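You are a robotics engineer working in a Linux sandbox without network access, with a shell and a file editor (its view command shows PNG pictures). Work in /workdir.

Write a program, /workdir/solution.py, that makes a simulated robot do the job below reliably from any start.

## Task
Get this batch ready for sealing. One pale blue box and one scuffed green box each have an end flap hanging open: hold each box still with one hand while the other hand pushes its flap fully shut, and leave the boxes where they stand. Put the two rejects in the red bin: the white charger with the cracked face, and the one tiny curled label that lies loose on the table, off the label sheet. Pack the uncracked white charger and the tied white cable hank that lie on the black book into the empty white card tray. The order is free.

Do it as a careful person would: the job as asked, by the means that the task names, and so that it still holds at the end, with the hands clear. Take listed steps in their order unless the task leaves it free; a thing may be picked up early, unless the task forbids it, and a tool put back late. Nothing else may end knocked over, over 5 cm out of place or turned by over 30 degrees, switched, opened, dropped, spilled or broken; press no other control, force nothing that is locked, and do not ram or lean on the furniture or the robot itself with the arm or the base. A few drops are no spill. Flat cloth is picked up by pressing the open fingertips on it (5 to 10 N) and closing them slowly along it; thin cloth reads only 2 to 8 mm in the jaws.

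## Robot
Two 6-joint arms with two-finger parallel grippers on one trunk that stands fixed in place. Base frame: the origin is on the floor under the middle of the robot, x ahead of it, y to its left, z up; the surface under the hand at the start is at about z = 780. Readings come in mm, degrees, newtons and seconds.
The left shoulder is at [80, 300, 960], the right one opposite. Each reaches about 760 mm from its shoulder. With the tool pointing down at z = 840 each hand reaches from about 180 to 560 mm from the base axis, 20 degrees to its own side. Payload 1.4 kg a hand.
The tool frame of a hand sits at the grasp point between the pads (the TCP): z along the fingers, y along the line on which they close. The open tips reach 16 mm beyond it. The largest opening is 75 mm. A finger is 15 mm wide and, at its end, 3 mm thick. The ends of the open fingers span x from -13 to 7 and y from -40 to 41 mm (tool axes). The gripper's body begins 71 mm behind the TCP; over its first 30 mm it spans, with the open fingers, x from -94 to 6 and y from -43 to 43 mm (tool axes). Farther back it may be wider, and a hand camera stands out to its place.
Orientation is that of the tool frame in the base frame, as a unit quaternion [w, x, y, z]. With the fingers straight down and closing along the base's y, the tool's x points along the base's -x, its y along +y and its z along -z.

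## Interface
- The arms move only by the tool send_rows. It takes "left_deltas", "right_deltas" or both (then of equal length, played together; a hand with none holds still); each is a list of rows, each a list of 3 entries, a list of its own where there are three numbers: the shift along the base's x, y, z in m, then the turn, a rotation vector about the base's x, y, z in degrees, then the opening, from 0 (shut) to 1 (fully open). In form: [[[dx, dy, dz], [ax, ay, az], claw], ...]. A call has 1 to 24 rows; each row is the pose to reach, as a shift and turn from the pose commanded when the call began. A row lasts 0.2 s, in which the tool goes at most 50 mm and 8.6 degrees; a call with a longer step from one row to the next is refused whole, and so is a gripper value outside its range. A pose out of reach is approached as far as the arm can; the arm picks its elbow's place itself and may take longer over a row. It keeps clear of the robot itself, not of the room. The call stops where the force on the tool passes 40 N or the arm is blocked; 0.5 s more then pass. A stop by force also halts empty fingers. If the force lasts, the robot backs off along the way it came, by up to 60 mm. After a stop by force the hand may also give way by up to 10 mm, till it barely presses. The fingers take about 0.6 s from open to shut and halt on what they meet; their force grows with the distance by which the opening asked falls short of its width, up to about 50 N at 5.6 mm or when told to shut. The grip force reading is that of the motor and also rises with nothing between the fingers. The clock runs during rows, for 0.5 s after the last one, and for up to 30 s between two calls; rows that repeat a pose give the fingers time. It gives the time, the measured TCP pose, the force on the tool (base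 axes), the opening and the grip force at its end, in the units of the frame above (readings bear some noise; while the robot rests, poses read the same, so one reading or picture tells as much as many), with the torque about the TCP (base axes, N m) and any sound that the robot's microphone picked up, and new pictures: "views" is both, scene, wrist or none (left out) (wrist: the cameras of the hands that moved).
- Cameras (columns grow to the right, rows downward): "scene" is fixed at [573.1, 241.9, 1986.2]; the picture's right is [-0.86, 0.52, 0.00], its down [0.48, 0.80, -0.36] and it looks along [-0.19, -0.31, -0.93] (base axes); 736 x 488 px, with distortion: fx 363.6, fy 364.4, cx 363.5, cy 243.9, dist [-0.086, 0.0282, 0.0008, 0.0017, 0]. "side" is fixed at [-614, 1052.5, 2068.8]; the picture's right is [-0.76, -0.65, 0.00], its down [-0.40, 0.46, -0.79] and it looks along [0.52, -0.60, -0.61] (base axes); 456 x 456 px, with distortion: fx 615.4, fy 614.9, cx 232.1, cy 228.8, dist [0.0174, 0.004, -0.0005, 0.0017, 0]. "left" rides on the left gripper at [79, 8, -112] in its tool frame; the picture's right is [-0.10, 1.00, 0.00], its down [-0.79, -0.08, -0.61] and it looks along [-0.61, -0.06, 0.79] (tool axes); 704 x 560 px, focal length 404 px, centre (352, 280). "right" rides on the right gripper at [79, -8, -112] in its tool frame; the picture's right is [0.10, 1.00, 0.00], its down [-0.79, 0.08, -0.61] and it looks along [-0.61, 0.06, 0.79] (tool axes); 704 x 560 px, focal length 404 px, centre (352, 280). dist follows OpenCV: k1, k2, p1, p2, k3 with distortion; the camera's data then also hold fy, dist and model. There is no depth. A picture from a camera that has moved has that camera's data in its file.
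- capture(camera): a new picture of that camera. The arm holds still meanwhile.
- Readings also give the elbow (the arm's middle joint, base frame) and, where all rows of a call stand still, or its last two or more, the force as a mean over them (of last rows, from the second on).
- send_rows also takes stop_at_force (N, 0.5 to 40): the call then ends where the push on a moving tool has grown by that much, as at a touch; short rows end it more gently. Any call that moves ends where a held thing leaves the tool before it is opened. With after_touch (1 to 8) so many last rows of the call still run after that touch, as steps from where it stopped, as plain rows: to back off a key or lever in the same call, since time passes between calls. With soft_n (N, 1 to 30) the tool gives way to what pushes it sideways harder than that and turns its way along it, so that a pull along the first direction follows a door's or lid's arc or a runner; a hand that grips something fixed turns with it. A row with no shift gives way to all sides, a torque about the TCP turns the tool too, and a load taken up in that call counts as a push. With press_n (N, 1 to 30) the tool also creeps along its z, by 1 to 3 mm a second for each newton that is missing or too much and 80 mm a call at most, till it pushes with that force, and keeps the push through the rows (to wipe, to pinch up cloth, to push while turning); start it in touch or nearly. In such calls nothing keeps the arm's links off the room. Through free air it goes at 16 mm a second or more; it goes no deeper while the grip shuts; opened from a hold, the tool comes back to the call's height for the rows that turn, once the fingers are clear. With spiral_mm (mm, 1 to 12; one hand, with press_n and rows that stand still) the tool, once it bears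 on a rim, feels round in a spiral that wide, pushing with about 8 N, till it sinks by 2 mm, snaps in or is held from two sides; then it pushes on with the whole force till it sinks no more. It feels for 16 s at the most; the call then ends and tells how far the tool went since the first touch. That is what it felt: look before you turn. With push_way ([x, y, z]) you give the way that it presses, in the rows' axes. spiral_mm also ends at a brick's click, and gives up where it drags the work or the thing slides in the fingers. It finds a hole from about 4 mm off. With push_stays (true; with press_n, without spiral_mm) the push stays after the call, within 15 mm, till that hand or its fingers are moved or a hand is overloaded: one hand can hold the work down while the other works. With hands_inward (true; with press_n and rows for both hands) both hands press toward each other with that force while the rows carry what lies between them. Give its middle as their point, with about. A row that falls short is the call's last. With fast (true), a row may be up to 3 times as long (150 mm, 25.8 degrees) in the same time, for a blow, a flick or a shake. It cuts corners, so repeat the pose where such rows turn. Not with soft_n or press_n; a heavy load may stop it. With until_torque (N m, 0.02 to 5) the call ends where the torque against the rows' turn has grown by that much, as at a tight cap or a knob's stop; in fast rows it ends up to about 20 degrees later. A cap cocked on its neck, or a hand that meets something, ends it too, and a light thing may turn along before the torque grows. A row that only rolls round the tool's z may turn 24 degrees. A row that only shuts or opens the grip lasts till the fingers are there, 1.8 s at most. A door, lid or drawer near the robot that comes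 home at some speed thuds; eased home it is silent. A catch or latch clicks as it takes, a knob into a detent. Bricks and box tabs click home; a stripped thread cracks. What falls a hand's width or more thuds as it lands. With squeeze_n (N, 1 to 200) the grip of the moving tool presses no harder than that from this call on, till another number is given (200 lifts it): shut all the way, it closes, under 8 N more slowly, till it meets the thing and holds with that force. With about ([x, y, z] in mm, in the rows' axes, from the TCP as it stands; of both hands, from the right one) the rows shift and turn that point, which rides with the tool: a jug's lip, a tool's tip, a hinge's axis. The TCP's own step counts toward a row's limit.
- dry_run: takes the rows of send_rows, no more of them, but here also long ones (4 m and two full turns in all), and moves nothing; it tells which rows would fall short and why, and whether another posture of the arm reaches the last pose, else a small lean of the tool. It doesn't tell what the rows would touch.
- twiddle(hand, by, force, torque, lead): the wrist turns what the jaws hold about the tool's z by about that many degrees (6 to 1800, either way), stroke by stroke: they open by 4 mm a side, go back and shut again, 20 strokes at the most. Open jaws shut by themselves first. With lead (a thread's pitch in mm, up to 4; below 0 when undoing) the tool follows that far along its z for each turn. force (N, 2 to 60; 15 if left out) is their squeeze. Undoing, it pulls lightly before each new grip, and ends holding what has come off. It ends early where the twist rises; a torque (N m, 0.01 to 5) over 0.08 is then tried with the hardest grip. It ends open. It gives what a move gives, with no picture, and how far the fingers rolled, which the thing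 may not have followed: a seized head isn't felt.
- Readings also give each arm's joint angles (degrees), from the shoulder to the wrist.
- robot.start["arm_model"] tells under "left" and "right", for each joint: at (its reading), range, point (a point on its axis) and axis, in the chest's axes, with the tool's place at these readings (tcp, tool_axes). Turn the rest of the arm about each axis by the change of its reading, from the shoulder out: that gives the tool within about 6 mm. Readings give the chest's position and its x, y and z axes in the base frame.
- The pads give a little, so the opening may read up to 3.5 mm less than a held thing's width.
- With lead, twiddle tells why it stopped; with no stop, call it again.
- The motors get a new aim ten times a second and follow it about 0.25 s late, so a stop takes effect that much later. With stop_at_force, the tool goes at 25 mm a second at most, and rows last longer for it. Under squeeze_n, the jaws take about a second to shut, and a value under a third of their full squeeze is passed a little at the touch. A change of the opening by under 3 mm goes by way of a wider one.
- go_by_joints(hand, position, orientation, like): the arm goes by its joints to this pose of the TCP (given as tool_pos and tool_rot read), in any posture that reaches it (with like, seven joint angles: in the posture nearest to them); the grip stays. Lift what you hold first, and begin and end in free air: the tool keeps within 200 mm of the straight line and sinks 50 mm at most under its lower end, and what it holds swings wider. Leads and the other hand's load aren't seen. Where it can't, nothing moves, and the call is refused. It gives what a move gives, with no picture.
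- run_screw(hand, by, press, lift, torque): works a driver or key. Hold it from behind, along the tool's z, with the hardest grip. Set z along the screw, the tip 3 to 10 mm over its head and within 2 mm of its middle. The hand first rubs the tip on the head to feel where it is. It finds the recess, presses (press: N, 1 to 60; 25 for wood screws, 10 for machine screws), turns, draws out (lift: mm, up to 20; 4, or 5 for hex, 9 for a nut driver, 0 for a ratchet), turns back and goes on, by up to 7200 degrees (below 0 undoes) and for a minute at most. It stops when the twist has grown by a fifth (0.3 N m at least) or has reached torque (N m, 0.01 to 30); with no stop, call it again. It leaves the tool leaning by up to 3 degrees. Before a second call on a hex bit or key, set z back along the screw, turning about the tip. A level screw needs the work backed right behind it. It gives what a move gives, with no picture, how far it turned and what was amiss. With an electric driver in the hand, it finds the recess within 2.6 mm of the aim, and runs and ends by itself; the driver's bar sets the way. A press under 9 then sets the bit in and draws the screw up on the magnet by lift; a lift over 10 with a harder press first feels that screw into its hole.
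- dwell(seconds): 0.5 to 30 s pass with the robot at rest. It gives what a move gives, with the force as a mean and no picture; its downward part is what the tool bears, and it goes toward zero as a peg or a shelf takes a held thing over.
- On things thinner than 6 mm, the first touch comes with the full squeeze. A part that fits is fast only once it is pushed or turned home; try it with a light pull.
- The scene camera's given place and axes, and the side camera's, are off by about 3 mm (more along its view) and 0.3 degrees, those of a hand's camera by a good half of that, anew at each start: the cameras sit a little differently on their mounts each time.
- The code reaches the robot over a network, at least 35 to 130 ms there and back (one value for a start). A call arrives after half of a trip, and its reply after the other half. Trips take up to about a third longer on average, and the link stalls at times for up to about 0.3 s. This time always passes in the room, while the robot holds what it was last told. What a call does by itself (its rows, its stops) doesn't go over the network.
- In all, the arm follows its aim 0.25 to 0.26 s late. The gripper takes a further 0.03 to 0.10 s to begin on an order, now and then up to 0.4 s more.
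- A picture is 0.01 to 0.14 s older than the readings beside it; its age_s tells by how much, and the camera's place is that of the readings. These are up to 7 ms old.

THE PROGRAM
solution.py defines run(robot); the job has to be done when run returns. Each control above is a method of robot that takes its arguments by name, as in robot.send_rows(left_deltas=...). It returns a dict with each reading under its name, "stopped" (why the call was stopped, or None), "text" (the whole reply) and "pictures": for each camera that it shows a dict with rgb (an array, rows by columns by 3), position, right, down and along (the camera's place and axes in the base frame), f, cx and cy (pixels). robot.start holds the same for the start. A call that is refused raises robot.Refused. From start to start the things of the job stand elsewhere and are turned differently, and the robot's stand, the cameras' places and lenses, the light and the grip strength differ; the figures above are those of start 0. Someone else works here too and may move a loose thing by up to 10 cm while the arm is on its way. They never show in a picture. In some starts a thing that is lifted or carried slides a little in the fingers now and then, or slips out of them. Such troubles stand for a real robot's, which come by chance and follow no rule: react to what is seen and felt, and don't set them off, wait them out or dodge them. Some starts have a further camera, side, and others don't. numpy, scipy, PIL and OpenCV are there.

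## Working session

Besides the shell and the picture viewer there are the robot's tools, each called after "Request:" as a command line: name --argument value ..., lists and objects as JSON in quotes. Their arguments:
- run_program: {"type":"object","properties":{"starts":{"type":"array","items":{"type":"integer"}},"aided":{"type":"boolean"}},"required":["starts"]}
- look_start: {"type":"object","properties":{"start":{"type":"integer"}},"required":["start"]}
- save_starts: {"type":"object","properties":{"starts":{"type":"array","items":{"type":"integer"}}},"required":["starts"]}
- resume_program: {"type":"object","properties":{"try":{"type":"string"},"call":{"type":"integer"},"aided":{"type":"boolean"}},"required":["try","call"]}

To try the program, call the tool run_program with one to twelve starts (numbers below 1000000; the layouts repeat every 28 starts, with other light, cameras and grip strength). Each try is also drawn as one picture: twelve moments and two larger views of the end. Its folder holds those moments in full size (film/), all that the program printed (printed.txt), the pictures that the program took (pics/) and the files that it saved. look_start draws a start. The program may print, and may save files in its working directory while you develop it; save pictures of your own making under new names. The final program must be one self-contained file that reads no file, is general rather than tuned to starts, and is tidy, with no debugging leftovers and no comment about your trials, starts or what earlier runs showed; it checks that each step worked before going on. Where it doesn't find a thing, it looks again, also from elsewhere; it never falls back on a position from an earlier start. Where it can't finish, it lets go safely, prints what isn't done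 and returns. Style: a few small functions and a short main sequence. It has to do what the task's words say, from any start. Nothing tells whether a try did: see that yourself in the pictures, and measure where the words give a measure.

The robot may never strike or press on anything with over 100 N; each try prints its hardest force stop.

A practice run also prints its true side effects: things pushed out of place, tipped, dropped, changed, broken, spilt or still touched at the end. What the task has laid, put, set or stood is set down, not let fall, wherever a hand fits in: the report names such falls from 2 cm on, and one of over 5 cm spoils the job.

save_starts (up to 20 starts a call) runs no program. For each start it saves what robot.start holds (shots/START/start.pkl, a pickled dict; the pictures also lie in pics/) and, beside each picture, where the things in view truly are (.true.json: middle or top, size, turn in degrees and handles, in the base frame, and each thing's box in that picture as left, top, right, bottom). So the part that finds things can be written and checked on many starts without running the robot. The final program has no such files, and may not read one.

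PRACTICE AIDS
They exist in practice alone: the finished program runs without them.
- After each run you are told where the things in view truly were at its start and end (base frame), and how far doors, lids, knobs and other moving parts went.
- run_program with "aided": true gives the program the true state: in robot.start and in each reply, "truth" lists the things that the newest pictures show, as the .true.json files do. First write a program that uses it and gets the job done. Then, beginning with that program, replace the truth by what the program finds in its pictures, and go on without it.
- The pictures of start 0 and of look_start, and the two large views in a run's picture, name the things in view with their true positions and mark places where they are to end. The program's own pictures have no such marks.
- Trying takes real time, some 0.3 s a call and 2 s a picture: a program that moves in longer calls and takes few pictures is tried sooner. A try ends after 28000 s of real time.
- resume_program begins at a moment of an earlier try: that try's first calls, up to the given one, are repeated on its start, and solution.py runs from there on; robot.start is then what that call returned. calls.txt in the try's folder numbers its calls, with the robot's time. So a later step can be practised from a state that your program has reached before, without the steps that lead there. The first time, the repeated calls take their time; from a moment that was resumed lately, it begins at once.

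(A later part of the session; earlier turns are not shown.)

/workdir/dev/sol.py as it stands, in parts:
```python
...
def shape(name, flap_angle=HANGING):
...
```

Request:
run_program --starts '[28,30,31,32,33,36,37,38,39,40,42,43]'

```text
start 28: the program ran to its end; ended at 478 s after 226 calls; force stops 0; side effects: none; picture: runs/024_start28/film.png
truly, at the start (base frame, mm): unsealed speaker box middle [470.0, -110.0, 811.0], turned -90.0 degrees; flap of the unsealed speaker box middle [379.0, -110.0, 801.0], turned to 51.4 degrees (shut 0.0, open 70.0); scuffed charger box middle [320.0, 60.0, 799.0], turned 0.0 degrees; flap of the scuffed charger box middle [320.0, -28.0, 802.0], turned to 47.6 degrees (shut 0.0, open 70.0); cracked wall charger middle [515.0, -309.0, 793.0], turned 35.0 degrees; curled stray label middle [380.0, -250.0, 780.0], turned -90.0 degrees; wall charger middle [469.0, 406.0, 806.0], turned 160.0 degrees; card tray inside top [490.0, 137.0, 782.0], turned -175.0 degrees; tied cable hank middle [422.0, 338.0, 801.0], turned -87.0 degrees; curled stray label end middle [374.0, -250.0, 784.0], turned to -64.0 degrees (shut 0.0, open 90.0); tally book middle [450.0, 370.0, 786.0], turned 0.0 degrees; rear flap of the scuffed charger box middle [320.0, 134.0, 796.0], turned to 0.0 degrees (shut 0.0, open 70.0); card tray middle [490.0, 137.0, 793.0], turned -175.0 degrees; flap of the sealed speaker box marked f middle [608.0, -331.0, 874.0], turned to -0.0 degrees (shut 0.0, open 70.0); reject bin middle [381.0, -509.0, 842.0], turned 39.0 degrees; pocket speaker middle [476.0, -110.0, 805.0], turned -90.0 degrees
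truly, at the end (base frame, mm): unsealed speaker box middle [471.0, -110.0, 811.0], turned -90.0 degrees; flap of the unsealed speaker box middle [405.0, -110.0, 812.0], turned to -0.0 degrees (shut 0.0, open 70.0); scuffed charger box middle [320.0, 61.0, 799.0], turned 0.0 degrees; flap of the scuffed charger box middle [320.0, -13.0, 796.0], turned to 0.0 degrees (shut 0.0, open 70.0); cracked wall charger middle [347.0, -466.0, 797.0], turned 38.0 degrees; reject bin top [381.0, -509.0, 784.0], turned 39.0 degrees; wall charger middle [497.0, 157.0, 797.0], turned 95.0 degrees; card tray inside top [490.0, 138.0, 782.0], turned -175.0 degrees; tied cable hank middle [494.0, 107.0, 791.0], turned -87.0 degrees; reject bin middle [381.0, -509.0, 842.0], turned 39.0 degrees; tally book middle [450.0, 370.0, 786.0], turned 0.0 degrees
truly, parts that move: flap of the unsealed speaker box turns from 0 (shut) to 70 (open) degrees: 51.4 at the start, -0 to 51.5 on the way, -0 at the end; flap of the scuffed charger box turns from 0 (shut) to 70 (open) degrees: 47.6 at the start, -0 to 47.9 on the way, 0 at the end; curled stray label end turns from 0 (shut) to 90 (open) degrees: -64 at the start, -64 to -60.6 on the way, -60.6 at the end; rear flap of the scuffed charger box turns from 0 (shut) to 70 (open) degrees: 0 at the start, 0 to 0 on the way, 0 at the end; flap of the sealed speaker box marked f turns from 0 (shut) to 70 (open) degrees: -0 at the start, -0 to -0 on the way, -0 at the end; flap of the sealed charger box marked c turns from 0 (shut) to 70 (open) degrees: 0 at the start, 0 to 0 on the way, 0 at the end; flap of the sealed speaker box marked d turns from 0 (shut) to 70 (open) degrees: 0 at the start, 0 to 0 on the way, 0 at the end; seal end of the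 loosely sealed speaker box turns from 0 (shut) to 90 (open) degrees: 22 at the start, 22 to 22 on the way, 22 at the end

start 30: the program ran to its end; ended at 470 s after 216 calls; force stops 0; side effects: none; picture: runs/024_start30/film.png
truly, at the start (base frame, mm): unsealed speaker box middle [470.0, -60.0, 811.0], turned -90.0 degrees; flap of the unsealed speaker box middle [379.0, -60.0, 801.0], turned to 51.4 degrees (shut 0.0, open 70.0); scuffed charger box middle [320.0, 110.0, 799.0], turned 0.0 degrees; flap of the scuffed charger box middle [320.0, 22.0, 802.0], turned to 47.6 degrees (shut 0.0, open 70.0); cracked wall charger middle [490.0, -231.0, 793.0], turned -101.0 degrees; curled stray label middle [380.0, -200.0, 780.0], turned -90.0 degrees; wall charger middle [457.0, 489.0, 806.0], turned -39.0 degrees; card tray inside top [460.0, 121.0, 782.0], turned -8.0 degrees; tied cable hank middle [489.0, 401.0, 801.0], turned -79.0 degrees; curled stray label end middle [374.0, -200.0, 784.0], turned to -64.0 degrees (shut 0.0, open 90.0); rear flap of the scuffed charger box middle [320.0, 184.0, 796.0], turned to 0.0 degrees (shut 0.0, open 70.0); tally book middle [450.0, 420.0, 786.0], turned 0.0 degrees; pocket speaker middle [476.0, -60.0, 805.0], turned -90.0 degrees; reject bin middle [451.0, -412.0, 842.0], turned -94.0 degrees; card tray middle [460.0, 121.0, 793.0], turned -8.0 degrees; flap of the sealed charger box marked c middle [602.0, -171.0, 832.0], turned to 0.0 degrees (shut 0.0, open 70.0)
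truly, at the end (base frame, mm): unsealed speaker box middle [471.0, -59.0, 811.0], turned -90.0 degrees; flap of the unsealed speaker box middle [406.0, -59.0, 812.0], turned to -0.0 degrees (shut 0.0, open 70.0); scuffed charger box middle [320.0, 110.0, 799.0], turned 0.0 degrees; flap of the scuffed charger box middle [320.0, 36.0, 796.0], turned to 0.0 degrees (shut 0.0, open 70.0); cracked wall charger middle [466.0, -414.0, 797.0], turned -94.0 degrees; wall charger middle [456.0, 142.0, 797.0], turned -97.0 degrees; card tray inside top [460.0, 121.0, 782.0], turned -8.0 degrees; tied cable hank middle [458.0, 92.0, 791.0], turned -98.0 degrees; reject bin middle [451.0, -412.0, 842.0], turned -94.0 degrees; tally book middle [450.0, 420.0, 786.0], turned 0.0 degrees
truly, parts that move: flap of the unsealed speaker box turns from 0 (shut) to 70 (open) degrees: 51.4 at the start, -0 to 51.6 on the way, -0 at the end; flap of the scuffed charger box turns from 0 (shut) to 70 (open) degrees: 47.6 at the start, -0 to 47.9 on the way, 0 at the end; curled stray label end turns from 0 (shut) to 90 (open) degrees: -64 at the start, -64 to -63.4 on the way, -63.4 at the end; rear flap of the scuffed charger box turns from 0 (shut) to 70 (open) degrees: 0 at the start, 0 to 0 on the way, 0 at the end; flap of the sealed charger box marked c turns from 0 (shut) to 70 (open) degrees: 0 at the start, 0 to 0 on the way, 0 at the end; flap of the sealed speaker box marked f turns from 0 (shut) to 70 (open) degrees: -0 at the start, -0 to -0 on the way, -0 at the end; end of the label in the first column of the first  turns from 0 (shut) to 90 (open) degrees: -0 at the start, -0 to -0 on the way, -0 at the end; end of the label in the first column of the second turns from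 0 (shut) to 90 (open) degrees: 0 at the start, 0 to 0 on the way, 0 at the end

start 31: the program ran to its end; ended at 520 s after 234 calls; force stops 0; side effects: none; picture: runs/024_start31/film.png
truly, at the start (base frame, mm): unsealed speaker box middle [520.0, -110.0, 811.0], turned -90.0 degrees; flap of the unsealed speaker box middle [429.0, -110.0, 801.0], turned to 51.4 degrees (shut 0.0, open 70.0); scuffed charger box middle [370.0, 60.0, 799.0], turned 0.0 degrees; flap of the scuffed charger box middle [370.0, -28.0, 802.0], turned to 47.6 degrees (shut 0.0, open 70.0); cracked wall charger middle [476.0, -237.0, 793.0], turned -85.0 degrees; reject bin top [447.0, -506.0, 784.0], turned -114.0 degrees; curled stray label middle [430.0, -250.0, 780.0], turned -90.0 degrees; wall charger middle [523.0, 441.0, 806.0], turned 44.0 degrees; card tray inside top [523.0, 125.0, 782.0], turned -86.0 degrees; tied cable hank middle [494.0, 355.0, 801.0], turned 115.0 degrees; tally book middle [500.0, 370.0, 786.0], turned 0.0 degrees; rear flap of the scuffed charger box middle [370.0, 134.0, 796.0], turned to 0.0 degrees (shut 0.0, open 70.0); reject bin middle [447.0, -506.0, 842.0], turned -114.0 degrees; card tray middle [523.0, 125.0, 793.0], turned -86.0 degrees; pocket speaker middle [526.0, -110.0, 805.0], turned -90.0 degrees; flap of the sealed speaker box marked f middle [658.0, -331.0, 874.0], turned to -0.0 degrees (shut 0.0, open 70.0)
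truly, at the end (base frame, mm): unsealed speaker box middle [525.0, -111.0, 811.0], turned -90.0 degrees; flap of the unsealed speaker box middle [460.0, -110.0, 812.0], turned to -0.0 degrees (shut 0.0, open 70.0); scuffed charger box middle [370.0, 60.0, 799.0], turned 0.0 degrees; flap of the scuffed charger box middle [370.0, -13.0, 796.0], turned to 0.0 degrees (shut 0.0, open 70.0); cracked wall charger middle [391.0, -482.0, 797.0], turned -116.0 degrees; reject bin top [447.0, -506.0, 784.0], turned -114.0 degrees; wall charger middle [501.0, 112.0, 797.0], turned 5.0 degrees; card tray inside top [524.0, 125.0, 782.0], turned -86.0 degrees; tied cable hank middle [553.0, 128.0, 791.0], turned 6.0 degrees; reject bin middle [447.0, -506.0, 842.0], turned -114.0 degrees
truly, parts that move: flap of the unsealed speaker box turns from 0 (shut) to 70 (open) degrees: 51.4 at the start, -0 to 51.5 on the way, -0 at the end; flap of the scuffed charger box turns from 0 (shut) to 70 (open) degrees: 47.6 at the start, -0 to 47.9 on the way, 0 at the end; rear flap of the scuffed charger box turns from 0 (shut) to 70 (open) degrees: 0 at the start, 0 to 0 on the way, 0 at the end; flap of the sealed speaker box marked f turns from 0 (shut) to 70 (open) degrees: -0 at the start, -0 to -0 on the way, -0 at the end; seal end of the sealed speaker box marked f turns from 0 (shut) to 90 (open) degrees: 90 at the start, 90 to 90 on the way, 90 at the end; flap of the sealed charger box marked c turns from 0 (shut) to 70 (open) degrees: 0 at the start, 0 to 0 on the way, 0 at the end; flap of the loosely sealed speaker box turns from 0 (shut) to 70 (open) degrees: -0 at the start, -0 to -0 on the way, -0 at the end; end of the label in the second column of the secon turns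 from 0 (shut) to 90 (open) degrees: 0 at the start, 0 to 0 on the way, 0 at the end

start 32: the program ran to its end; ended at 571 s after 278 calls; force stops 0; side effects: none; picture: runs/024_start32/film.png
truly, at the start (base frame, mm): unsealed speaker box middle [570.0, -210.0, 811.0], turned -90.0 degrees; flap of the unsealed speaker box middle [479.0, -210.0, 801.0], turned to 51.4 degrees (shut 0.0, open 70.0); scuffed charger box middle [420.0, -40.0, 799.0], turned 0.0 degrees; flap of the scuffed charger box middle [420.0, -128.0, 802.0], turned to 47.6 degrees (shut 0.0, open 70.0); cracked wall charger middle [532.0, -370.0, 793.0], turned -15.0 degrees; reject bin top [502.0, -577.0, 784.0], turned 144.0 degrees; curled stray label middle [480.0, -350.0, 780.0], turned -90.0 degrees; wall charger middle [596.0, 219.0, 806.0], turned -74.0 degrees; card tray inside top [578.0, 36.0, 782.0], turned -159.0 degrees; tied cable hank middle [515.0, 207.0, 801.0], turned -169.0 degrees; curled stray label end middle [474.0, -350.0, 784.0], turned to -64.0 degrees (shut 0.0, open 90.0); tally book middle [550.0, 270.0, 786.0], turned 0.0 degrees; pocket speaker middle [576.0, -210.0, 805.0], turned -90.0 degrees; rear flap of the scuffed charger box middle [420.0, 34.0, 796.0], turned to 0.0 degrees (shut 0.0, open 70.0); reject bin middle [502.0, -577.0, 842.0], turned 144.0 degrees; flap of the sealed charger box marked c middle [702.0, -321.0, 832.0], turned to 0.0 degrees (shut 0.0, open 70.0)
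truly, at the end (base frame, mm): unsealed speaker box middle [577.0, -212.0, 811.0], turned -89.0 degrees; flap of the unsealed speaker box middle [511.0, -213.0, 812.0], turned to -0.0 degrees (shut 0.0, open 70.0); scuffed charger box middle [419.0, -38.0, 799.0], turned 0.0 degrees; flap of the scuffed charger box middle [420.0, -112.0, 796.0], turned to 0.0 degrees (shut 0.0, open 70.0); cracked wall charger middle [551.0, -548.0, 797.0], turned 144.0 degrees; reject bin top [502.0, -577.0, 784.0], turned 144.0 degrees; wall charger middle [561.0, 57.0, 797.0], turned -71.0 degrees; card tray inside top [577.0, 38.0, 782.0], turned -160.0 degrees; tied cable hank middle [589.0, 11.0, 791.0], turned -78.0 degrees; reject bin middle [502.0, -577.0, 842.0], turned 144.0 degrees
truly, parts that move: flap of the unsealed speaker box turns from 0 (shut) to 70 (open) degrees: 51.4 at the start, -0 to 51.5 on the way, -0 at the end; flap of the scuffed charger box turns from 0 (shut) to 70 (open) degrees: 47.6 at the start, -0 to 47.9 on the way, 0 at the end; curled stray label end turns from 0 (shut) to 90 (open) degrees: -64 at the start, -105.6 to -49 on the way, -90 at the end; rear flap of the scuffed charger box turns from 0 (shut) to 70 (open) degrees: 0 at the start, 0 to 0 on the way, 0 at the end; flap of the sealed charger box marked c turns from 0 (shut) to 70 (open) degrees: 0 at the start, 0 to 0 on the way, 0 at the end; flap of the sealed charger box marked b turns from 0 (shut) to 70 (open) degrees: 0 at the start, 0 to 0 on the way, 0 at the end; flap of the sealed speaker box marked f turns from 0 (shut) to 70 (open) degrees: -0 at the start, -0 to -0 on the way, -0 at the end; end of the label in the first column of the first  turns from 0 (shut) to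 90 (open) degrees: -0 at the start, -0 to -0 on the way, -0 at the end

start 33: the program ran to its end; ended at 482 s after 223 calls; force stops 0; side effects: none; picture: runs/024_start33/film.png
truly, at the start (base frame, mm): unsealed speaker box middle [520.0, -110.0, 811.0], turned -90.0 degrees; flap of the unsealed speaker box middle [429.0, -110.0, 801.0], turned to 51.4 degrees (shut 0.0, open 70.0); scuffed charger box middle [370.0, 60.0, 799.0], turned 0.0 degrees; flap of the scuffed charger box middle [370.0, -28.0, 802.0], turned to 47.6 degrees (shut 0.0, open 70.0); cracked wall charger middle [524.0, -244.0, 793.0], turned 50.0 degrees; reject bin top [397.0, -531.0, 784.0], turned -96.0 degrees; curled stray label middle [430.0, -250.0, 780.0], turned -90.0 degrees; wall charger middle [500.0, 425.0, 806.0], turned -44.0 degrees; card tray inside top [531.0, 113.0, 782.0], turned 9.0 degrees; tied cable hank middle [490.0, 289.0, 801.0], turned -73.0 degrees; tally book middle [500.0, 370.0, 786.0], turned 0.0 degrees; rear flap of the scuffed charger box middle [370.0, 134.0, 796.0], turned to 0.0 degrees (shut 0.0, open 70.0); reject bin middle [397.0, -531.0, 842.0], turned -96.0 degrees; pocket speaker middle [526.0, -110.0, 805.0], turned -90.0 degrees; card tray middle [531.0, 113.0, 793.0], turned 9.0 degrees; seal end of the sealed speaker box marked f middle [661.0, -332.0, 903.0], turned to 90.0 degrees (shut 0.0, open 90.0)
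truly, at the end (base frame, mm): unsealed speaker box middle [521.0, -110.0, 811.0], turned -90.0 degrees; flap of the unsealed speaker box middle [455.0, -110.0, 812.0], turned to -0.0 degrees (shut 0.0, open 70.0); scuffed charger box middle [370.0, 60.0, 799.0], turned 0.0 degrees; flap of the scuffed charger box middle [370.0, -14.0, 796.0], turned to 0.0 degrees (shut 0.0, open 70.0); cracked wall charger middle [429.0, -534.0, 797.0], turned 84.0 degrees; reject bin top [397.0, -531.0, 784.0], turned -96.0 degrees; wall charger middle [520.0, 129.0, 797.0], turned -80.0 degrees; card tray inside top [531.0, 113.0, 782.0], turned 9.0 degrees; tied cable hank middle [537.0, 82.0, 791.0], turned -81.0 degrees; reject bin middle [397.0, -531.0, 842.0], turned -96.0 degrees
truly, parts that move: flap of the unsealed speaker box turns from 0 (shut) to 70 (open) degrees: 51.4 at the start, -0 to 51.5 on the way, -0 at the end; flap of the scuffed charger box turns from 0 (shut) to 70 (open) degrees: 47.6 at the start, -0 to 47.8 on the way, 0 at the end; rear flap of the scuffed charger box turns from 0 (shut) to 70 (open) degrees: 0 at the start, 0 to 0 on the way, 0 at the end; seal end of the sealed speaker box marked f turns from 0 (shut) to 90 (open) degrees: 90 at the start, 90 to 90 on the way, 90 at the end; flap of the sealed charger box marked c turns from 0 (shut) to 70 (open) degrees: 0 at the start, 0 to 0 on the way, 0 at the end; flap of the loosely sealed speaker box turns from 0 (shut) to 70 (open) degrees: -0 at the start, -0 to -0 on the way, -0 at the end; end of the label in the first column of the first  turns from 0 (shut) to 90 (open) degrees: -0 at the start, -0 to -0 on the way, -0 at the end; end of the label in the first column of the second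 turns from 0 (shut) to 90 (open) degrees: 0 at the start, 0 to 0 on the way, 0 at the end

start 36: the program ran to its end; ended at 511 s after 249 calls; force stops 0; side effects: none; picture: runs/024_start36/film.png
truly, at the start (base frame, mm): unsealed speaker box middle [570.0, -60.0, 811.0], turned -90.0 degrees; flap of the unsealed speaker box middle [479.0, -60.0, 801.0], turned to 51.4 degrees (shut 0.0, open 70.0); scuffed charger box middle [420.0, 110.0, 799.0], turned 0.0 degrees; flap of the scuffed charger box middle [420.0, 22.0, 802.0], turned to 47.6 degrees (shut 0.0, open 70.0); cracked wall charger middle [557.0, -243.0, 793.0], turned -123.0 degrees; reject bin top [506.0, -499.0, 784.0], turned -38.0 degrees; wall charger middle [520.0, 421.0, 806.0], turned -69.0 degrees; card tray inside top [574.0, 214.0, 782.0], turned 127.0 degrees; tied cable hank middle [592.0, 335.0, 801.0], turned -82.0 degrees; rear flap of the scuffed charger box middle [420.0, 184.0, 796.0], turned to 0.0 degrees (shut 0.0, open 70.0); tally book middle [550.0, 420.0, 786.0], turned 0.0 degrees; card tray middle [574.0, 214.0, 793.0], turned 127.0 degrees; reject bin middle [506.0, -499.0, 842.0], turned -38.0 degrees; pocket speaker middle [576.0, -60.0, 805.0], turned -90.0 degrees; flap of the sealed speaker box marked f middle [708.0, -281.0, 874.0], turned to -0.0 degrees (shut 0.0, open 70.0); flap of the loosely sealed speaker box middle [707.0, -372.0, 874.0], turned to -0.0 degrees (shut 0.0, open 70.0)
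truly, at the end (base frame, mm): unsealed speaker box middle [576.0, -60.0, 811.0], turned -90.0 degrees; flap of the unsealed speaker box middle [510.0, -59.0, 812.0], turned to -0.0 degrees (shut 0.0, open 70.0); scuffed charger box middle [420.0, 110.0, 799.0], turned 0.0 degrees; flap of the scuffed charger box middle [420.0, 36.0, 796.0], turned to 0.0 degrees (shut 0.0, open 70.0); cracked wall charger middle [514.0, -486.0, 797.0], turned -38.0 degrees; reject bin top [506.0, -499.0, 784.0], turned -38.0 degrees; wall charger middle [555.0, 210.0, 797.0], turned -140.0 degrees; card tray inside top [577.0, 216.0, 782.0], turned 127.0 degrees; tied cable hank middle [605.0, 234.0, 791.0], turned -142.0 degrees; reject bin middle [506.0, -499.0, 842.0], turned -38.0 degrees
truly, parts that move: flap of the unsealed speaker box turns from 0 (shut) to 70 (open) degrees: 51.4 at the start, -0 to 51.6 on the way, -0 at the end; flap of the scuffed charger box turns from 0 (shut) to 70 (open) degrees: 47.6 at the start, -0 to 47.9 on the way, 0 at the end; rear flap of the scuffed charger box turns from 0 (shut) to 70 (open) degrees: 0 at the start, 0 to 0 on the way, 0 at the end; flap of the sealed speaker box marked f turns from 0 (shut) to 70 (open) degrees: -0 at the start, -0 to -0 on the way, -0 at the end; flap of the loosely sealed speaker box turns from 0 (shut) to 70 (open) degrees: -0 at the start, -0 to -0 on the way, -0 at the end; flap of the sealed speaker box marked d turns from 0 (shut) to 70 (open) degrees: 0 at the start, 0 to 0 on the way, 0 at the end; flap of the sealed speaker box marked e turns from 0 (shut) to 70 (open) degrees: 0 at the start, 0 to 0 on the way, 0 at the end; flap of the sealed charger box marked c turns from 0 (shut) to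 70 (open) degrees: 0 at the start, 0 to 0 on the way, 0 at the end

start 37: the program ran to its end; ended at 596 s after 302 calls; force stops 0; side effects: none; picture: runs/024_start37/film.png
truly, at the start (base frame, mm): unsealed speaker box middle [570.0, -160.0, 811.0], turned -90.0 degrees; flap of the unsealed speaker box middle [479.0, -160.0, 801.0], turned to 51.4 degrees (shut 0.0, open 70.0); scuffed charger box middle [420.0, 10.0, 799.0], turned 0.0 degrees; flap of the scuffed charger box middle [420.0, -78.0, 802.0], turned to 47.6 degrees (shut 0.0, open 70.0); cracked wall charger middle [547.0, -281.0, 793.0], turned 76.0 degrees; reject bin top [419.0, -446.0, 784.0], turned -177.0 degrees; curled stray label middle [480.0, -300.0, 780.0], turned -90.0 degrees; wall charger middle [511.0, 366.0, 806.0], turned 78.0 degrees; card tray inside top [588.0, 38.0, 782.0], turned 156.0 degrees; tied cable hank middle [524.0, 279.0, 801.0], turned 174.0 degrees; curled stray label end middle [474.0, -300.0, 784.0], turned to -64.0 degrees (shut 0.0, open 90.0); reject bin middle [419.0, -446.0, 842.0], turned -177.0 degrees; tally book middle [550.0, 320.0, 786.0], turned 0.0 degrees; rear flap of the scuffed charger box middle [420.0, 84.0, 796.0], turned to 0.0 degrees (shut 0.0, open 70.0); flap of the sealed charger box marked b middle [698.0, -269.0, 799.0], turned to 0.0 degrees (shut 0.0, open 70.0); seal end of the sealed speaker box marked f middle [711.0, -382.0, 903.0], turned to 90.0 degrees (shut 0.0, open 90.0)
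truly, at the end (base frame, mm): unsealed speaker box middle [574.0, -160.0, 811.0], turned -90.0 degrees; flap of the unsealed speaker box middle [509.0, -160.0, 812.0], turned to -0.0 degrees (shut 0.0, open 70.0); scuffed charger box middle [420.0, 11.0, 799.0], turned 0.0 degrees; flap of the scuffed charger box middle [420.0, -63.0, 796.0], turned to 0.0 degrees (shut 0.0, open 70.0); cracked wall charger middle [434.0, -295.0, 803.0], turned 60.0 degrees; reject bin top [418.0, -449.0, 784.0], turned -177.0 degrees; wall charger middle [605.0, 57.0, 797.0], turned 75.0 degrees; card tray inside top [588.0, 37.0, 782.0], turned 158.0 degrees; tied cable hank middle [583.0, 8.0, 791.0], turned 57.0 degrees; reject bin middle [418.0, -449.0, 842.0], turned -177.0 degrees
truly, parts that move: flap of the unsealed speaker box turns from 0 (shut) to 70 (open) degrees: 51.4 at the start, -0 to 51.4 on the way, -0 at the end; flap of the scuffed charger box turns from 0 (shut) to 70 (open) degrees: 47.6 at the start, -0 to 47.9 on the way, 0 at the end; curled stray label end turns from 0 (shut) to 90 (open) degrees: -64 at the start, -64 to 0.1 on the way, -0.4 at the end; rear flap of the scuffed charger box turns from 0 (shut) to 70 (open) degrees: 0 at the start, 0 to 0 on the way, 0 at the end; flap of the sealed charger box marked b turns from 0 (shut) to 70 (open) degrees: 0 at the start, 0 to 0 on the way, 0 at the end; seal end of the sealed speaker box marked f turns from 0 (shut) to 90 (open) degrees: 90 at the start, 90 to 90 on the way, 90 at the end; flap of the loosely sealed speaker box turns from 0 (shut) to 70 (open) degrees: -0 at the start, -0 to -0 on the way, -0 at the end; end of the label in the first column of the first  turns from 0 (shut) to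 90 (open) degrees: -0 at the start, -0 to -0 on the way, -0 at the end
Not done: bin the label, since the jaws did not close on the label.

start 38: the program ran to its end; ended at 634 s after 278 calls; force stops 0; side effects: none; picture: runs/024_start38/film.png
truly, at the start (base frame, mm): unsealed speaker box middle [570.0, -60.0, 811.0], turned -90.0 degrees; flap of the unsealed speaker box middle [479.0, -60.0, 801.0], turned to 51.4 degrees (shut 0.0, open 70.0); scuffed charger box middle [420.0, 110.0, 799.0], turned 0.0 degrees; flap of the scuffed charger box middle [420.0, 22.0, 802.0], turned to 47.6 degrees (shut 0.0, open 70.0); cracked wall charger middle [602.0, -213.0, 793.0], turned -15.0 degrees; reject bin top [528.0, -414.0, 784.0], turned -127.0 degrees; wall charger middle [512.0, 416.0, 806.0], turned -76.0 degrees; card tray inside top [572.0, 147.0, 782.0], turned -77.0 degrees; tied cable hank middle [603.0, 352.0, 801.0], turned -3.0 degrees; rear flap of the scuffed charger box middle [420.0, 184.0, 796.0], turned to 0.0 degrees (shut 0.0, open 70.0); reject bin middle [528.0, -414.0, 842.0], turned -127.0 degrees; card tray middle [420.0, 110.0, 796.0], turned 0.0 degrees; tally book middle [550.0, 420.0, 786.0], turned 0.0 degrees; card tray middle [572.0, 147.0, 793.0], turned -77.0 degrees; pocket speaker middle [576.0, -60.0, 805.0], turned -90.0 degrees; flap of the sealed speaker box marked f middle [708.0, -281.0, 874.0], turned to -0.0 degrees (shut 0.0, open 70.0)
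truly, at the end (base frame, mm): unsealed speaker box middle [576.0, -61.0, 811.0], turned -90.0 degrees; flap of the unsealed speaker box middle [511.0, -61.0, 812.0], turned to -0.0 degrees (shut 0.0, open 70.0); scuffed charger box middle [420.0, 110.0, 799.0], turned 0.0 degrees; flap of the scuffed charger box middle [420.0, 36.0, 796.0], turned to 0.0 degrees (shut 0.0, open 70.0); cracked wall charger middle [500.0, -392.0, 797.0], turned 52.0 degrees; reject bin top [528.0, -414.0, 784.0], turned -127.0 degrees; wall charger middle [548.0, 150.0, 797.0], turned -166.0 degrees; card tray inside top [572.0, 147.0, 782.0], turned -76.0 degrees; tied cable hank middle [602.0, 154.0, 791.0], turned 20.0 degrees
truly, parts that move: flap of the unsealed speaker box turns from 0 (shut) to 70 (open) degrees: 51.4 at the start, -0 to 52.3 on the way, -0 at the end; flap of the scuffed charger box turns from 0 (shut) to 70 (open) degrees: 47.6 at the start, -0 to 47.8 on the way, 0 at the end; rear flap of the scuffed charger box turns from 0 (shut) to 70 (open) degrees: 0 at the start, 0 to 0 on the way, 0 at the end; flap of the sealed speaker box marked f turns from 0 (shut) to 70 (open) degrees: -0 at the start, -0 to -0 on the way, -0 at the end; seal end of the sealed speaker box marked f turns from 0 (shut) to 90 (open) degrees: 90 at the start, 90 to 90 on the way, 90 at the end; flap of the loosely sealed speaker box turns from 0 (shut) to 70 (open) degrees: -0 at the start, -0 to -0 on the way, -0 at the end; flap of the sealed speaker box marked d turns from 0 (shut) to 70 (open) degrees: 0 at the start, 0 to 0 on the way, 0 at the end; flap of the sealed speaker box marked e turns from 0 (shut) to 70 (open) degrees: 0 at the start, 0 to 0 on the way, 0 at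 the end
Not done: bin the label, since the label was not found.

start 39: the program ran to its end; ended at 496 s after 223 calls; force stops 0; side effects: none; picture: runs/024_start39/film.png
truly, at the start (base frame, mm): unsealed speaker box middle [470.0, -160.0, 811.0], turned -90.0 degrees; flap of the unsealed speaker box middle [379.0, -160.0, 801.0], turned to 51.4 degrees (shut 0.0, open 70.0); scuffed charger box middle [320.0, 10.0, 799.0], turned 0.0 degrees; flap of the scuffed charger box middle [320.0, -78.0, 802.0], turned to 47.6 degrees (shut 0.0, open 70.0); cracked wall charger middle [428.0, -286.0, 793.0], turned -24.0 degrees; reject bin top [450.0, -608.0, 784.0], turned -4.0 degrees; curled stray label middle [380.0, -300.0, 780.0], turned -90.0 degrees; wall charger middle [461.0, 388.0, 806.0], turned 105.0 degrees; card tray inside top [485.0, 93.0, 782.0], turned 93.0 degrees; tied cable hank middle [464.0, 296.0, 801.0], turned 114.0 degrees; curled stray label end middle [374.0, -300.0, 784.0], turned to -64.0 degrees (shut 0.0, open 90.0); tally book middle [450.0, 320.0, 786.0], turned 0.0 degrees; pocket speaker middle [476.0, -160.0, 805.0], turned -90.0 degrees; flap of the sealed charger box marked c middle [602.0, -271.0, 832.0], turned to 0.0 degrees (shut 0.0, open 70.0); seal label middle [596.0, -269.0, 811.0], turned 97.0 degrees; seal label middle [598.0, -258.0, 820.0], turned -83.0 degrees
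truly, at the end (base frame, mm): unsealed speaker box middle [471.0, -160.0, 811.0], turned -90.0 degrees; flap of the unsealed speaker box middle [405.0, -160.0, 812.0], turned to -0.0 degrees (shut 0.0, open 70.0); scuffed charger box middle [320.0, 11.0, 799.0], turned 0.0 degrees; flap of the scuffed charger box middle [320.0, -63.0, 796.0], turned to 0.0 degrees (shut 0.0, open 70.0); cracked wall charger middle [478.0, -580.0, 797.0], turned -2.0 degrees; reject bin top [450.0, -608.0, 784.0], turned -4.0 degrees; wall charger middle [463.0, 86.0, 797.0], turned 4.0 degrees; card tray inside top [485.0, 93.0, 782.0], turned 93.0 degrees; tied cable hank middle [518.0, 96.0, 791.0], turned 4.0 degrees; reject bin middle [450.0, -608.0, 842.0], turned -4.0 degrees
truly, parts that move: flap of the unsealed speaker box turns from 0 (shut) to 70 (open) degrees: 51.4 at the start, -0 to 51.5 on the way, -0 at the end; flap of the scuffed charger box turns from 0 (shut) to 70 (open) degrees: 47.6 at the start, -0 to 47.8 on the way, 0 at the end; curled stray label end turns from 0 (shut) to 90 (open) degrees: -64 at the start, -64 to -62.7 on the way, -62.7 at the end; flap of the sealed charger box marked c turns from 0 (shut) to 70 (open) degrees: 0 at the start, 0 to 0 on the way, 0 at the end; flap of the sealed speaker box marked f turns from 0 (shut) to 70 (open) degrees: -0 at the start, -0 to -0 on the way, -0 at the end; end of the label in the first column of the first  turns from 0 (shut) to 90 (open) degrees: -0 at the start, -0 to -0 on the way, -0 at the end; end of the label in the first column of the second turns from 0 (shut) to 90 (open) degrees: 0 at the start, 0 to 0 on the way, 0 at the end; end of the label in the second column of the first turns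 from 0 (shut) to 90 (open) degrees: -0 at the start, -0 to -0 on the way, -0 at the end

start 40: the program ran to its end; ended at 477 s after 221 calls; force stops 0; side effects: none; picture: runs/024_start40/film.png
truly, at the start (base frame, mm): unsealed speaker box middle [470.0, -110.0, 811.0], turned -90.0 degrees; flap of the unsealed speaker box middle [379.0, -110.0, 801.0], turned to 51.4 degrees (shut 0.0, open 70.0); scuffed charger box middle [320.0, 60.0, 799.0], turned 0.0 degrees; flap of the scuffed charger box middle [320.0, -28.0, 802.0], turned to 47.6 degrees (shut 0.0, open 70.0); cracked wall charger middle [476.0, -262.0, 793.0], turned -80.0 degrees; reject bin top [476.0, -466.0, 784.0], turned -1.0 degrees; curled stray label middle [380.0, -250.0, 780.0], turned -90.0 degrees; wall charger middle [487.0, 450.0, 806.0], turned -91.0 degrees; card tray inside top [499.0, 146.0, 782.0], turned 27.0 degrees; tied cable hank middle [405.0, 313.0, 801.0], turned 8.0 degrees; curled stray label end middle [374.0, -250.0, 784.0], turned to -64.0 degrees (shut 0.0, open 90.0); tally book middle [450.0, 370.0, 786.0], turned 0.0 degrees; rear flap of the scuffed charger box middle [320.0, 134.0, 796.0], turned to 0.0 degrees (shut 0.0, open 70.0); card tray middle [499.0, 146.0, 793.0], turned 27.0 degrees; reject bin middle [476.0, -466.0, 842.0], turned -1.0 degrees; pocket speaker middle [476.0, -110.0, 805.0], turned -90.0 degrees
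truly, at the end (base frame, mm): unsealed speaker box middle [471.0, -110.0, 811.0], turned -90.0 degrees; flap of the unsealed speaker box middle [406.0, -110.0, 812.0], turned to -0.0 degrees (shut 0.0, open 70.0); scuffed charger box middle [320.0, 61.0, 799.0], turned 0.0 degrees; flap of the scuffed charger box middle [320.0, -13.0, 796.0], turned to 0.0 degrees (shut 0.0, open 70.0); cracked wall charger middle [475.0, -404.0, 797.0], turned 179.0 degrees; reject bin top [476.0, -466.0, 784.0], turned -1.0 degrees; wall charger middle [480.0, 162.0, 797.0], turned -63.0 degrees; card tray inside top [499.0, 146.0, 782.0], turned 27.0 degrees; tied cable hank middle [511.0, 123.0, 791.0], turned -67.0 degrees; tally book middle [450.0, 370.0, 786.0], turned 0.0 degrees; reject bin middle [476.0, -466.0, 842.0], turned -1.0 degrees
truly, parts that move: flap of the unsealed speaker box turns from 0 (shut) to 70 (open) degrees: 51.4 at the start, -0 to 51.5 on the way, -0 at the end; flap of the scuffed charger box turns from 0 (shut) to 70 (open) degrees: 47.6 at the start, -0 to 47.8 on the way, 0 at the end; curled stray label end turns from 0 (shut) to 90 (open) degrees: -64 at the start, -66.8 to -64 on the way, -66.6 at the end; rear flap of the scuffed charger box turns from 0 (shut) to 70 (open) degrees: 0 at the start, 0 to 0 on the way, 0 at the end; flap of the sealed speaker box marked f turns from 0 (shut) to 70 (open) degrees: -0 at the start, -0 to -0 on the way, -0 at the end; flap of the sealed charger box marked c turns from 0 (shut) to 70 (open) degrees: 0 at the start, 0 to 0 on the way, 0 at the end; flap of the loosely sealed speaker box turns from 0 (shut) to 70 (open) degrees: -0 at the start, -0 to -0 on the way, -0 at the end; end of the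 label in the first column of the first  turns from 0 (shut) to 90 (open) degrees: -0 at the start, -0 to -0 on the way, -0 at the end

start 42: the program ran to its end; ended at 611 s after 309 calls; force stops 0; side effects: none; picture: runs/024_start42/film.png
truly, at the start (base frame, mm): unsealed speaker box middle [570.0, -110.0, 811.0], turned -90.0 degrees; flap of the unsealed speaker box middle [479.0, -110.0, 801.0], turned to 51.4 degrees (shut 0.0, open 70.0); scuffed charger box middle [420.0, 60.0, 799.0], turned 0.0 degrees; flap of the scuffed charger box middle [420.0, -28.0, 802.0], turned to 47.6 degrees (shut 0.0, open 70.0); cracked wall charger middle [526.0, -216.0, 793.0], turned -162.0 degrees; reject bin top [483.0, -430.0, 784.0], turned 161.0 degrees; curled stray label middle [480.0, -250.0, 780.0], turned -90.0 degrees; wall charger middle [514.0, 407.0, 806.0], turned -127.0 degrees; card tray inside top [600.0, 33.0, 782.0], turned -121.0 degrees; tied cable hank middle [587.0, 324.0, 801.0], turned 116.0 degrees; rear flap of the scuffed charger box middle [420.0, 134.0, 796.0], turned to 0.0 degrees (shut 0.0, open 70.0); curled stray label end middle [474.0, -250.0, 784.0], turned to -64.0 degrees (shut 0.0, open 90.0); tally book middle [550.0, 370.0, 786.0], turned 0.0 degrees; reject bin middle [483.0, -430.0, 842.0], turned 161.0 degrees; card tray middle [420.0, 60.0, 796.0], turned 0.0 degrees; pocket speaker middle [576.0, -110.0, 805.0], turned -90.0 degrees
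truly, at the end (base frame, mm): unsealed speaker box middle [574.0, -111.0, 811.0], turned -88.0 degrees; flap of the unsealed speaker box middle [509.0, -113.0, 812.0], turned to -0.0 degrees (shut 0.0, open 70.0); scuffed charger box middle [420.0, 60.0, 799.0], turned 0.0 degrees; flap of the scuffed charger box middle [420.0, -14.0, 796.0], turned to 0.0 degrees (shut 0.0, open 70.0); cracked wall charger middle [496.0, -389.0, 797.0], turned 161.0 degrees; reject bin top [483.0, -430.0, 784.0], turned 161.0 degrees; wall charger middle [590.0, 17.0, 797.0], turned -116.0 degrees; card tray inside top [599.0, 35.0, 782.0], turned -121.0 degrees; tied cable hank middle [616.0, 64.0, 791.0], turned 64.0 degrees; reject bin middle [483.0, -430.0, 842.0], turned 161.0 degrees
truly, parts that move: flap of the unsealed speaker box turns from 0 (shut) to 70 (open) degrees: 51.4 at the start, -0 to 51.5 on the way, -0 at the end; flap of the scuffed charger box turns from 0 (shut) to 70 (open) degrees: 47.6 at the start, -0 to 47.9 on the way, 0 at the end; rear flap of the scuffed charger box turns from 0 (shut) to 70 (open) degrees: 0 at the start, 0 to 0 on the way, 0 at the end; curled stray label end turns from 0 (shut) to 90 (open) degrees: -64 at the start, -64 to -0 on the way, 0 at the end; flap of the sealed speaker box marked f turns from 0 (shut) to 70 (open) degrees: -0 at the start, -0 to -0 on the way, -0 at the end; flap of the sealed charger box marked c turns from 0 (shut) to 70 (open) degrees: 0 at the start, 0 to 0 on the way, 0 at the end; end of the label in the first column of the first  turns from 0 (shut) to 90 (open) degrees: -0 at the start, -0 to -0 on the way, -0 at the end; end of the label in the first column of the second turns from 0 (shut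) to 90 (open) degrees: 0 at the start, 0 to 0 on the way, 0 at the end
Not done: bin the label, since the jaws did not close on the label.

start 43: the program ran to its end; ended at 519 s after 231 calls; force stops 0; side effects: none; picture: runs/024_start43/film.png
truly, at the start (base frame, mm): unsealed speaker box middle [570.0, -160.0, 811.0], turned -90.0 degrees; flap of the unsealed speaker box middle [479.0, -160.0, 801.0], turned to 51.4 degrees (shut 0.0, open 70.0); scuffed charger box middle [420.0, 10.0, 799.0], turned 0.0 degrees; flap of the scuffed charger box middle [420.0, -78.0, 802.0], turned to 47.6 degrees (shut 0.0, open 70.0); cracked wall charger middle [576.0, -319.0, 793.0], turned -20.0 degrees; reject bin top [404.0, -513.0, 784.0], turned 37.0 degrees; curled stray label middle [480.0, -300.0, 780.0], turned -90.0 degrees; wall charger middle [544.0, 352.0, 806.0], turned 57.0 degrees; card tray inside top [588.0, 52.0, 782.0], turned 30.0 degrees; tied cable hank middle [565.0, 249.0, 801.0], turned -164.0 degrees; curled stray label end middle [474.0, -300.0, 784.0], turned to -64.0 degrees (shut 0.0, open 90.0); tally book middle [550.0, 320.0, 786.0], turned 0.0 degrees; reject bin middle [404.0, -513.0, 842.0], turned 37.0 degrees; rear flap of the scuffed charger box middle [420.0, 84.0, 796.0], turned to 0.0 degrees (shut 0.0, open 70.0); flap of the sealed charger box marked c middle [702.0, -271.0, 832.0], turned to 0.0 degrees (shut 0.0, open 70.0); flap of the sealed charger box marked b middle [698.0, -269.0, 799.0], turned to 0.0 degrees (shut 0.0, open 70.0)
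truly, at the end (base frame, mm): unsealed speaker box middle [574.0, -160.0, 811.0], turned -90.0 degrees; flap of the unsealed speaker box middle [508.0, -160.0, 812.0], turned to -0.0 degrees (shut 0.0, open 70.0); scuffed charger box middle [420.0, 11.0, 799.0], turned 0.0 degrees; flap of the scuffed charger box middle [420.0, -63.0, 796.0], turned to 0.0 degrees (shut 0.0, open 70.0); cracked wall charger middle [381.0, -481.0, 797.0], turned 35.0 degrees; reject bin top [404.0, -513.0, 784.0], turned 37.0 degrees; wall charger middle [586.0, 76.0, 797.0], turned 119.0 degrees; card tray inside top [589.0, 51.0, 782.0], turned 29.0 degrees; tied cable hank middle [609.0, 24.0, 791.0], turned -61.0 degrees; reject bin middle [404.0, -513.0, 842.0], turned 37.0 degrees
truly, parts that move: flap of the unsealed speaker box turns from 0 (shut) to 70 (open) degrees: 51.4 at the start, -0 to 51.5 on the way, -0 at the end; flap of the scuffed charger box turns from 0 (shut) to 70 (open) degrees: 47.6 at the start, -0 to 48.2 on the way, 0 at the end; curled stray label end turns from 0 (shut) to 90 (open) degrees: -64 at the start, -66.9 to -64 on the way, -66.9 at the end; rear flap of the scuffed charger box turns from 0 (shut) to 70 (open) degrees: 0 at the start, 0 to 0 on the way, 0 at the end; flap of the sealed charger box marked c turns from 0 (shut) to 70 (open) degrees: 0 at the start, 0 to 0 on the way, 0 at the end; flap of the sealed charger box marked b turns from 0 (shut) to 70 (open) degrees: 0 at the start, 0 to 0 on the way, 0 at the end; seal end of the sealed speaker box marked f turns from 0 (shut) to 90 (open) degrees: 90 at the start, 90 to 90 on the way, 90 at the end; flap of the sealed speaker box marked f turns from 0 (shut) to 70 (open) degrees: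 -0 at the start, -0 to -0 on the way, -0 at the end
```

```bash
cd /workdir/dev; python3 sm.py 024; python3 lv.py 024; python3 - <<'E'
import cv2
a=cv2.imread('/workdir/m.png'); h=a.shape[0]//2; cv2.imwrite('/workdir/m.png',cv2.resize(cv2.hconcat([a[:h],a[h:]]),None,fx=.8,fy=.8,interpolation=cv2.INTER_AREA))
E
```

```text
== 024_start28 END calls 226 clock 478.2 cpu 140
   lower -1 -0 1 1 -0 0 -0 2
== 024_start30 END calls 216 clock 470.1 cpu 128
   lower 2 0 0 2 -1 1 -0 2
== 024_start31 END calls 234 clock 520.4 cpu 150
  @127 !! pick_up left hank tray the hank is no longer where it was
   lower 1 -0 0 -0 -2 2 0 -0
== 024_start32 END calls 278 clock 571.4 cpu 142
  @50     50 LOST [ 469.9 -352.4  810.9] 0.0 stopped in row 7 (right hand): the held thing left the tool; the commanded pose is now the measured one 
  @50 !! pick_up right label bin the label slipped from the fingers
  @66 !! pick_up right label bin the jaws did not close on the label
   lower -1 -1 1 -1 -1 2 -1 3 2 2
== 024_start33 END calls 223 clock 482.3 cpu 131
   lower 1 -0 -0 0 -2 1 1 2
== 024_start36 END calls 249 clock 511.3 cpu 132
  @108 !! pick_up left charger tray the charger is no longer where it was
   lower 0 -2 -0 1 -3 5 0 2
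== 024_start37 END calls 302 clock 595.7 cpu 151
  @45 !! pick_up right label bin the jaws did not close on the label
  @101    101 LOST [ 457.4 -355.8  964.4] 0.0 stopped in row 12 (right hand): the held thing left the tool; the commanded pose is now the measured one 
  @101 !! set_down right bin the cracked charger slipped from the fingers
  @258 !! pick_up right label bin the jaws did not close on the label
   lower -0 1 0 0 -1 -0 5 1 3 0 -1 1 -1
== 024_start38 END calls 278 clock 634.4 cpu 179
  @59 !! search right label the label was not found
  @172 ['stops so far: 1', 'stopped in row 1 (left hand): the arm was blocked (hand on something outside); the commanded pose is now the measured one']
  @172 !! hold_down left blue box the left hand was stopped: stopped in row 1 (left hand): the arm was blocked (hand on something outside
  @173 ['stops so far: 1']
  @174 ['stops so far: 1']
  @176 ['stops so far: 1']
  @177 ['stops so far: 1']
  @179 ['stops so far: 1']
  @181 ['stops so far: 1']
  @182 ['stops so far: 1']
  @185 ['stops so far: 1']
  @186 ['stops so far: 1']
  @188 ['stops so far: 1']
  @190 ['stops so far: 1']
  @191 ['stops so far: 1']
  @192 ['stops so far: 1']
  @194 ['stops so far: 1']
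  @195 ['stops so far: 1']
  @196 ['stops so far: 1']
  @197 ['stops so far: 1']
  @198 ['stops so far: 1']
  @199 ['stops so far: 1']
  @200 ['heard: thud', 'stops so far: 1']
  @201 ['stops so far: 1']
  @202 ['stops so far: 1']
  @203 ['stops so far: 1']
  @204 ['stops so far: 1']
  @205 ['stops so far: 1']
  @206 ['stops so far: 1']
  @208 ['stops so far: 1']
  @209 ['stops so far: 1']
  @210 ['stops so far: 1']
  @212 ['stops so far: 1']
  @213 ['stops so far: 1']
  @215 ['stops so far: 1']
  @216 ['stops so far: 1']
  @218 ['stops so far: 1']
  @220 ['stops so far: 1']
  @222 ['stops so far: 1']
  @224 ['stops so far: 1']
  @225 ['stops so far: 1']
  @226 ['stops so far: 1']
  @228 ['stops so far: 1']
  @229 ['stops so far: 1']
  @230 ['stops so far: 1']
  @231 ['stops so far: 1']
  @232 ['stops so far: 1']
  @233 ['stops so far: 1']
  @234 ['heard: thud', 'stops so far: 1']
  @235 ['stops so far: 1']
  @236 ['stops so far: 1']
  @237 ['stops so far: 1']
  @238 ['stops so far: 1']
  @239 ['stops so far: 1']
  @241 ['stops so far: 1']
  @242 ['stops so far: 1']
  @243 ['stops so far: 1']
  @245 ['stops so far: 1']
  @246 ['stops so far: 1']
  @247 ['stops so far: 1']
  @249 ['stops so far: 1']
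  @250 ['stops so far: 1']
  @252 ['stops so far: 1']
  @254 ['stops so far: 1']
  @256 ['stops so far: 1']
  @258 ['stops so far: 1']
  @260 ['stops so far: 1']
  @262 ['stops so far: 1']
  @265 ['stops so far: 1']
  @266 ['stops so far: 1']
  @268 ['stops so far: 1']
  @270 ['stops so far: 1']
  @271 ['stops so far: 1']
  @273 ['stops so far: 1']
  @275 ['stops so far: 1']
  @275 !! search right label the label was not found
  @278 ['stops so far: 1']
   lower -2 2 -1 0 -3 1
== 024_start39 END calls 223 clock 495.9 cpu 148
   lower 0 1 1 -0 1 0 -2 2
== 024_start40 END calls 221 clock 477.2 cpu 137
   lower -0 -1 -4 10 1 0 1 2
== 024_start42 END calls 309 clock 610.5 cpu 157
  @44 !! pick_up right label bin the jaws did not close on the label
   lower 1 1 2 1 -1 0 0 4 -1 3 0 -1 1 1
== 024_start43 END calls 231 clock 519.2 cpu 141
   lower 0 1 1 1 1 3 -4 2
```

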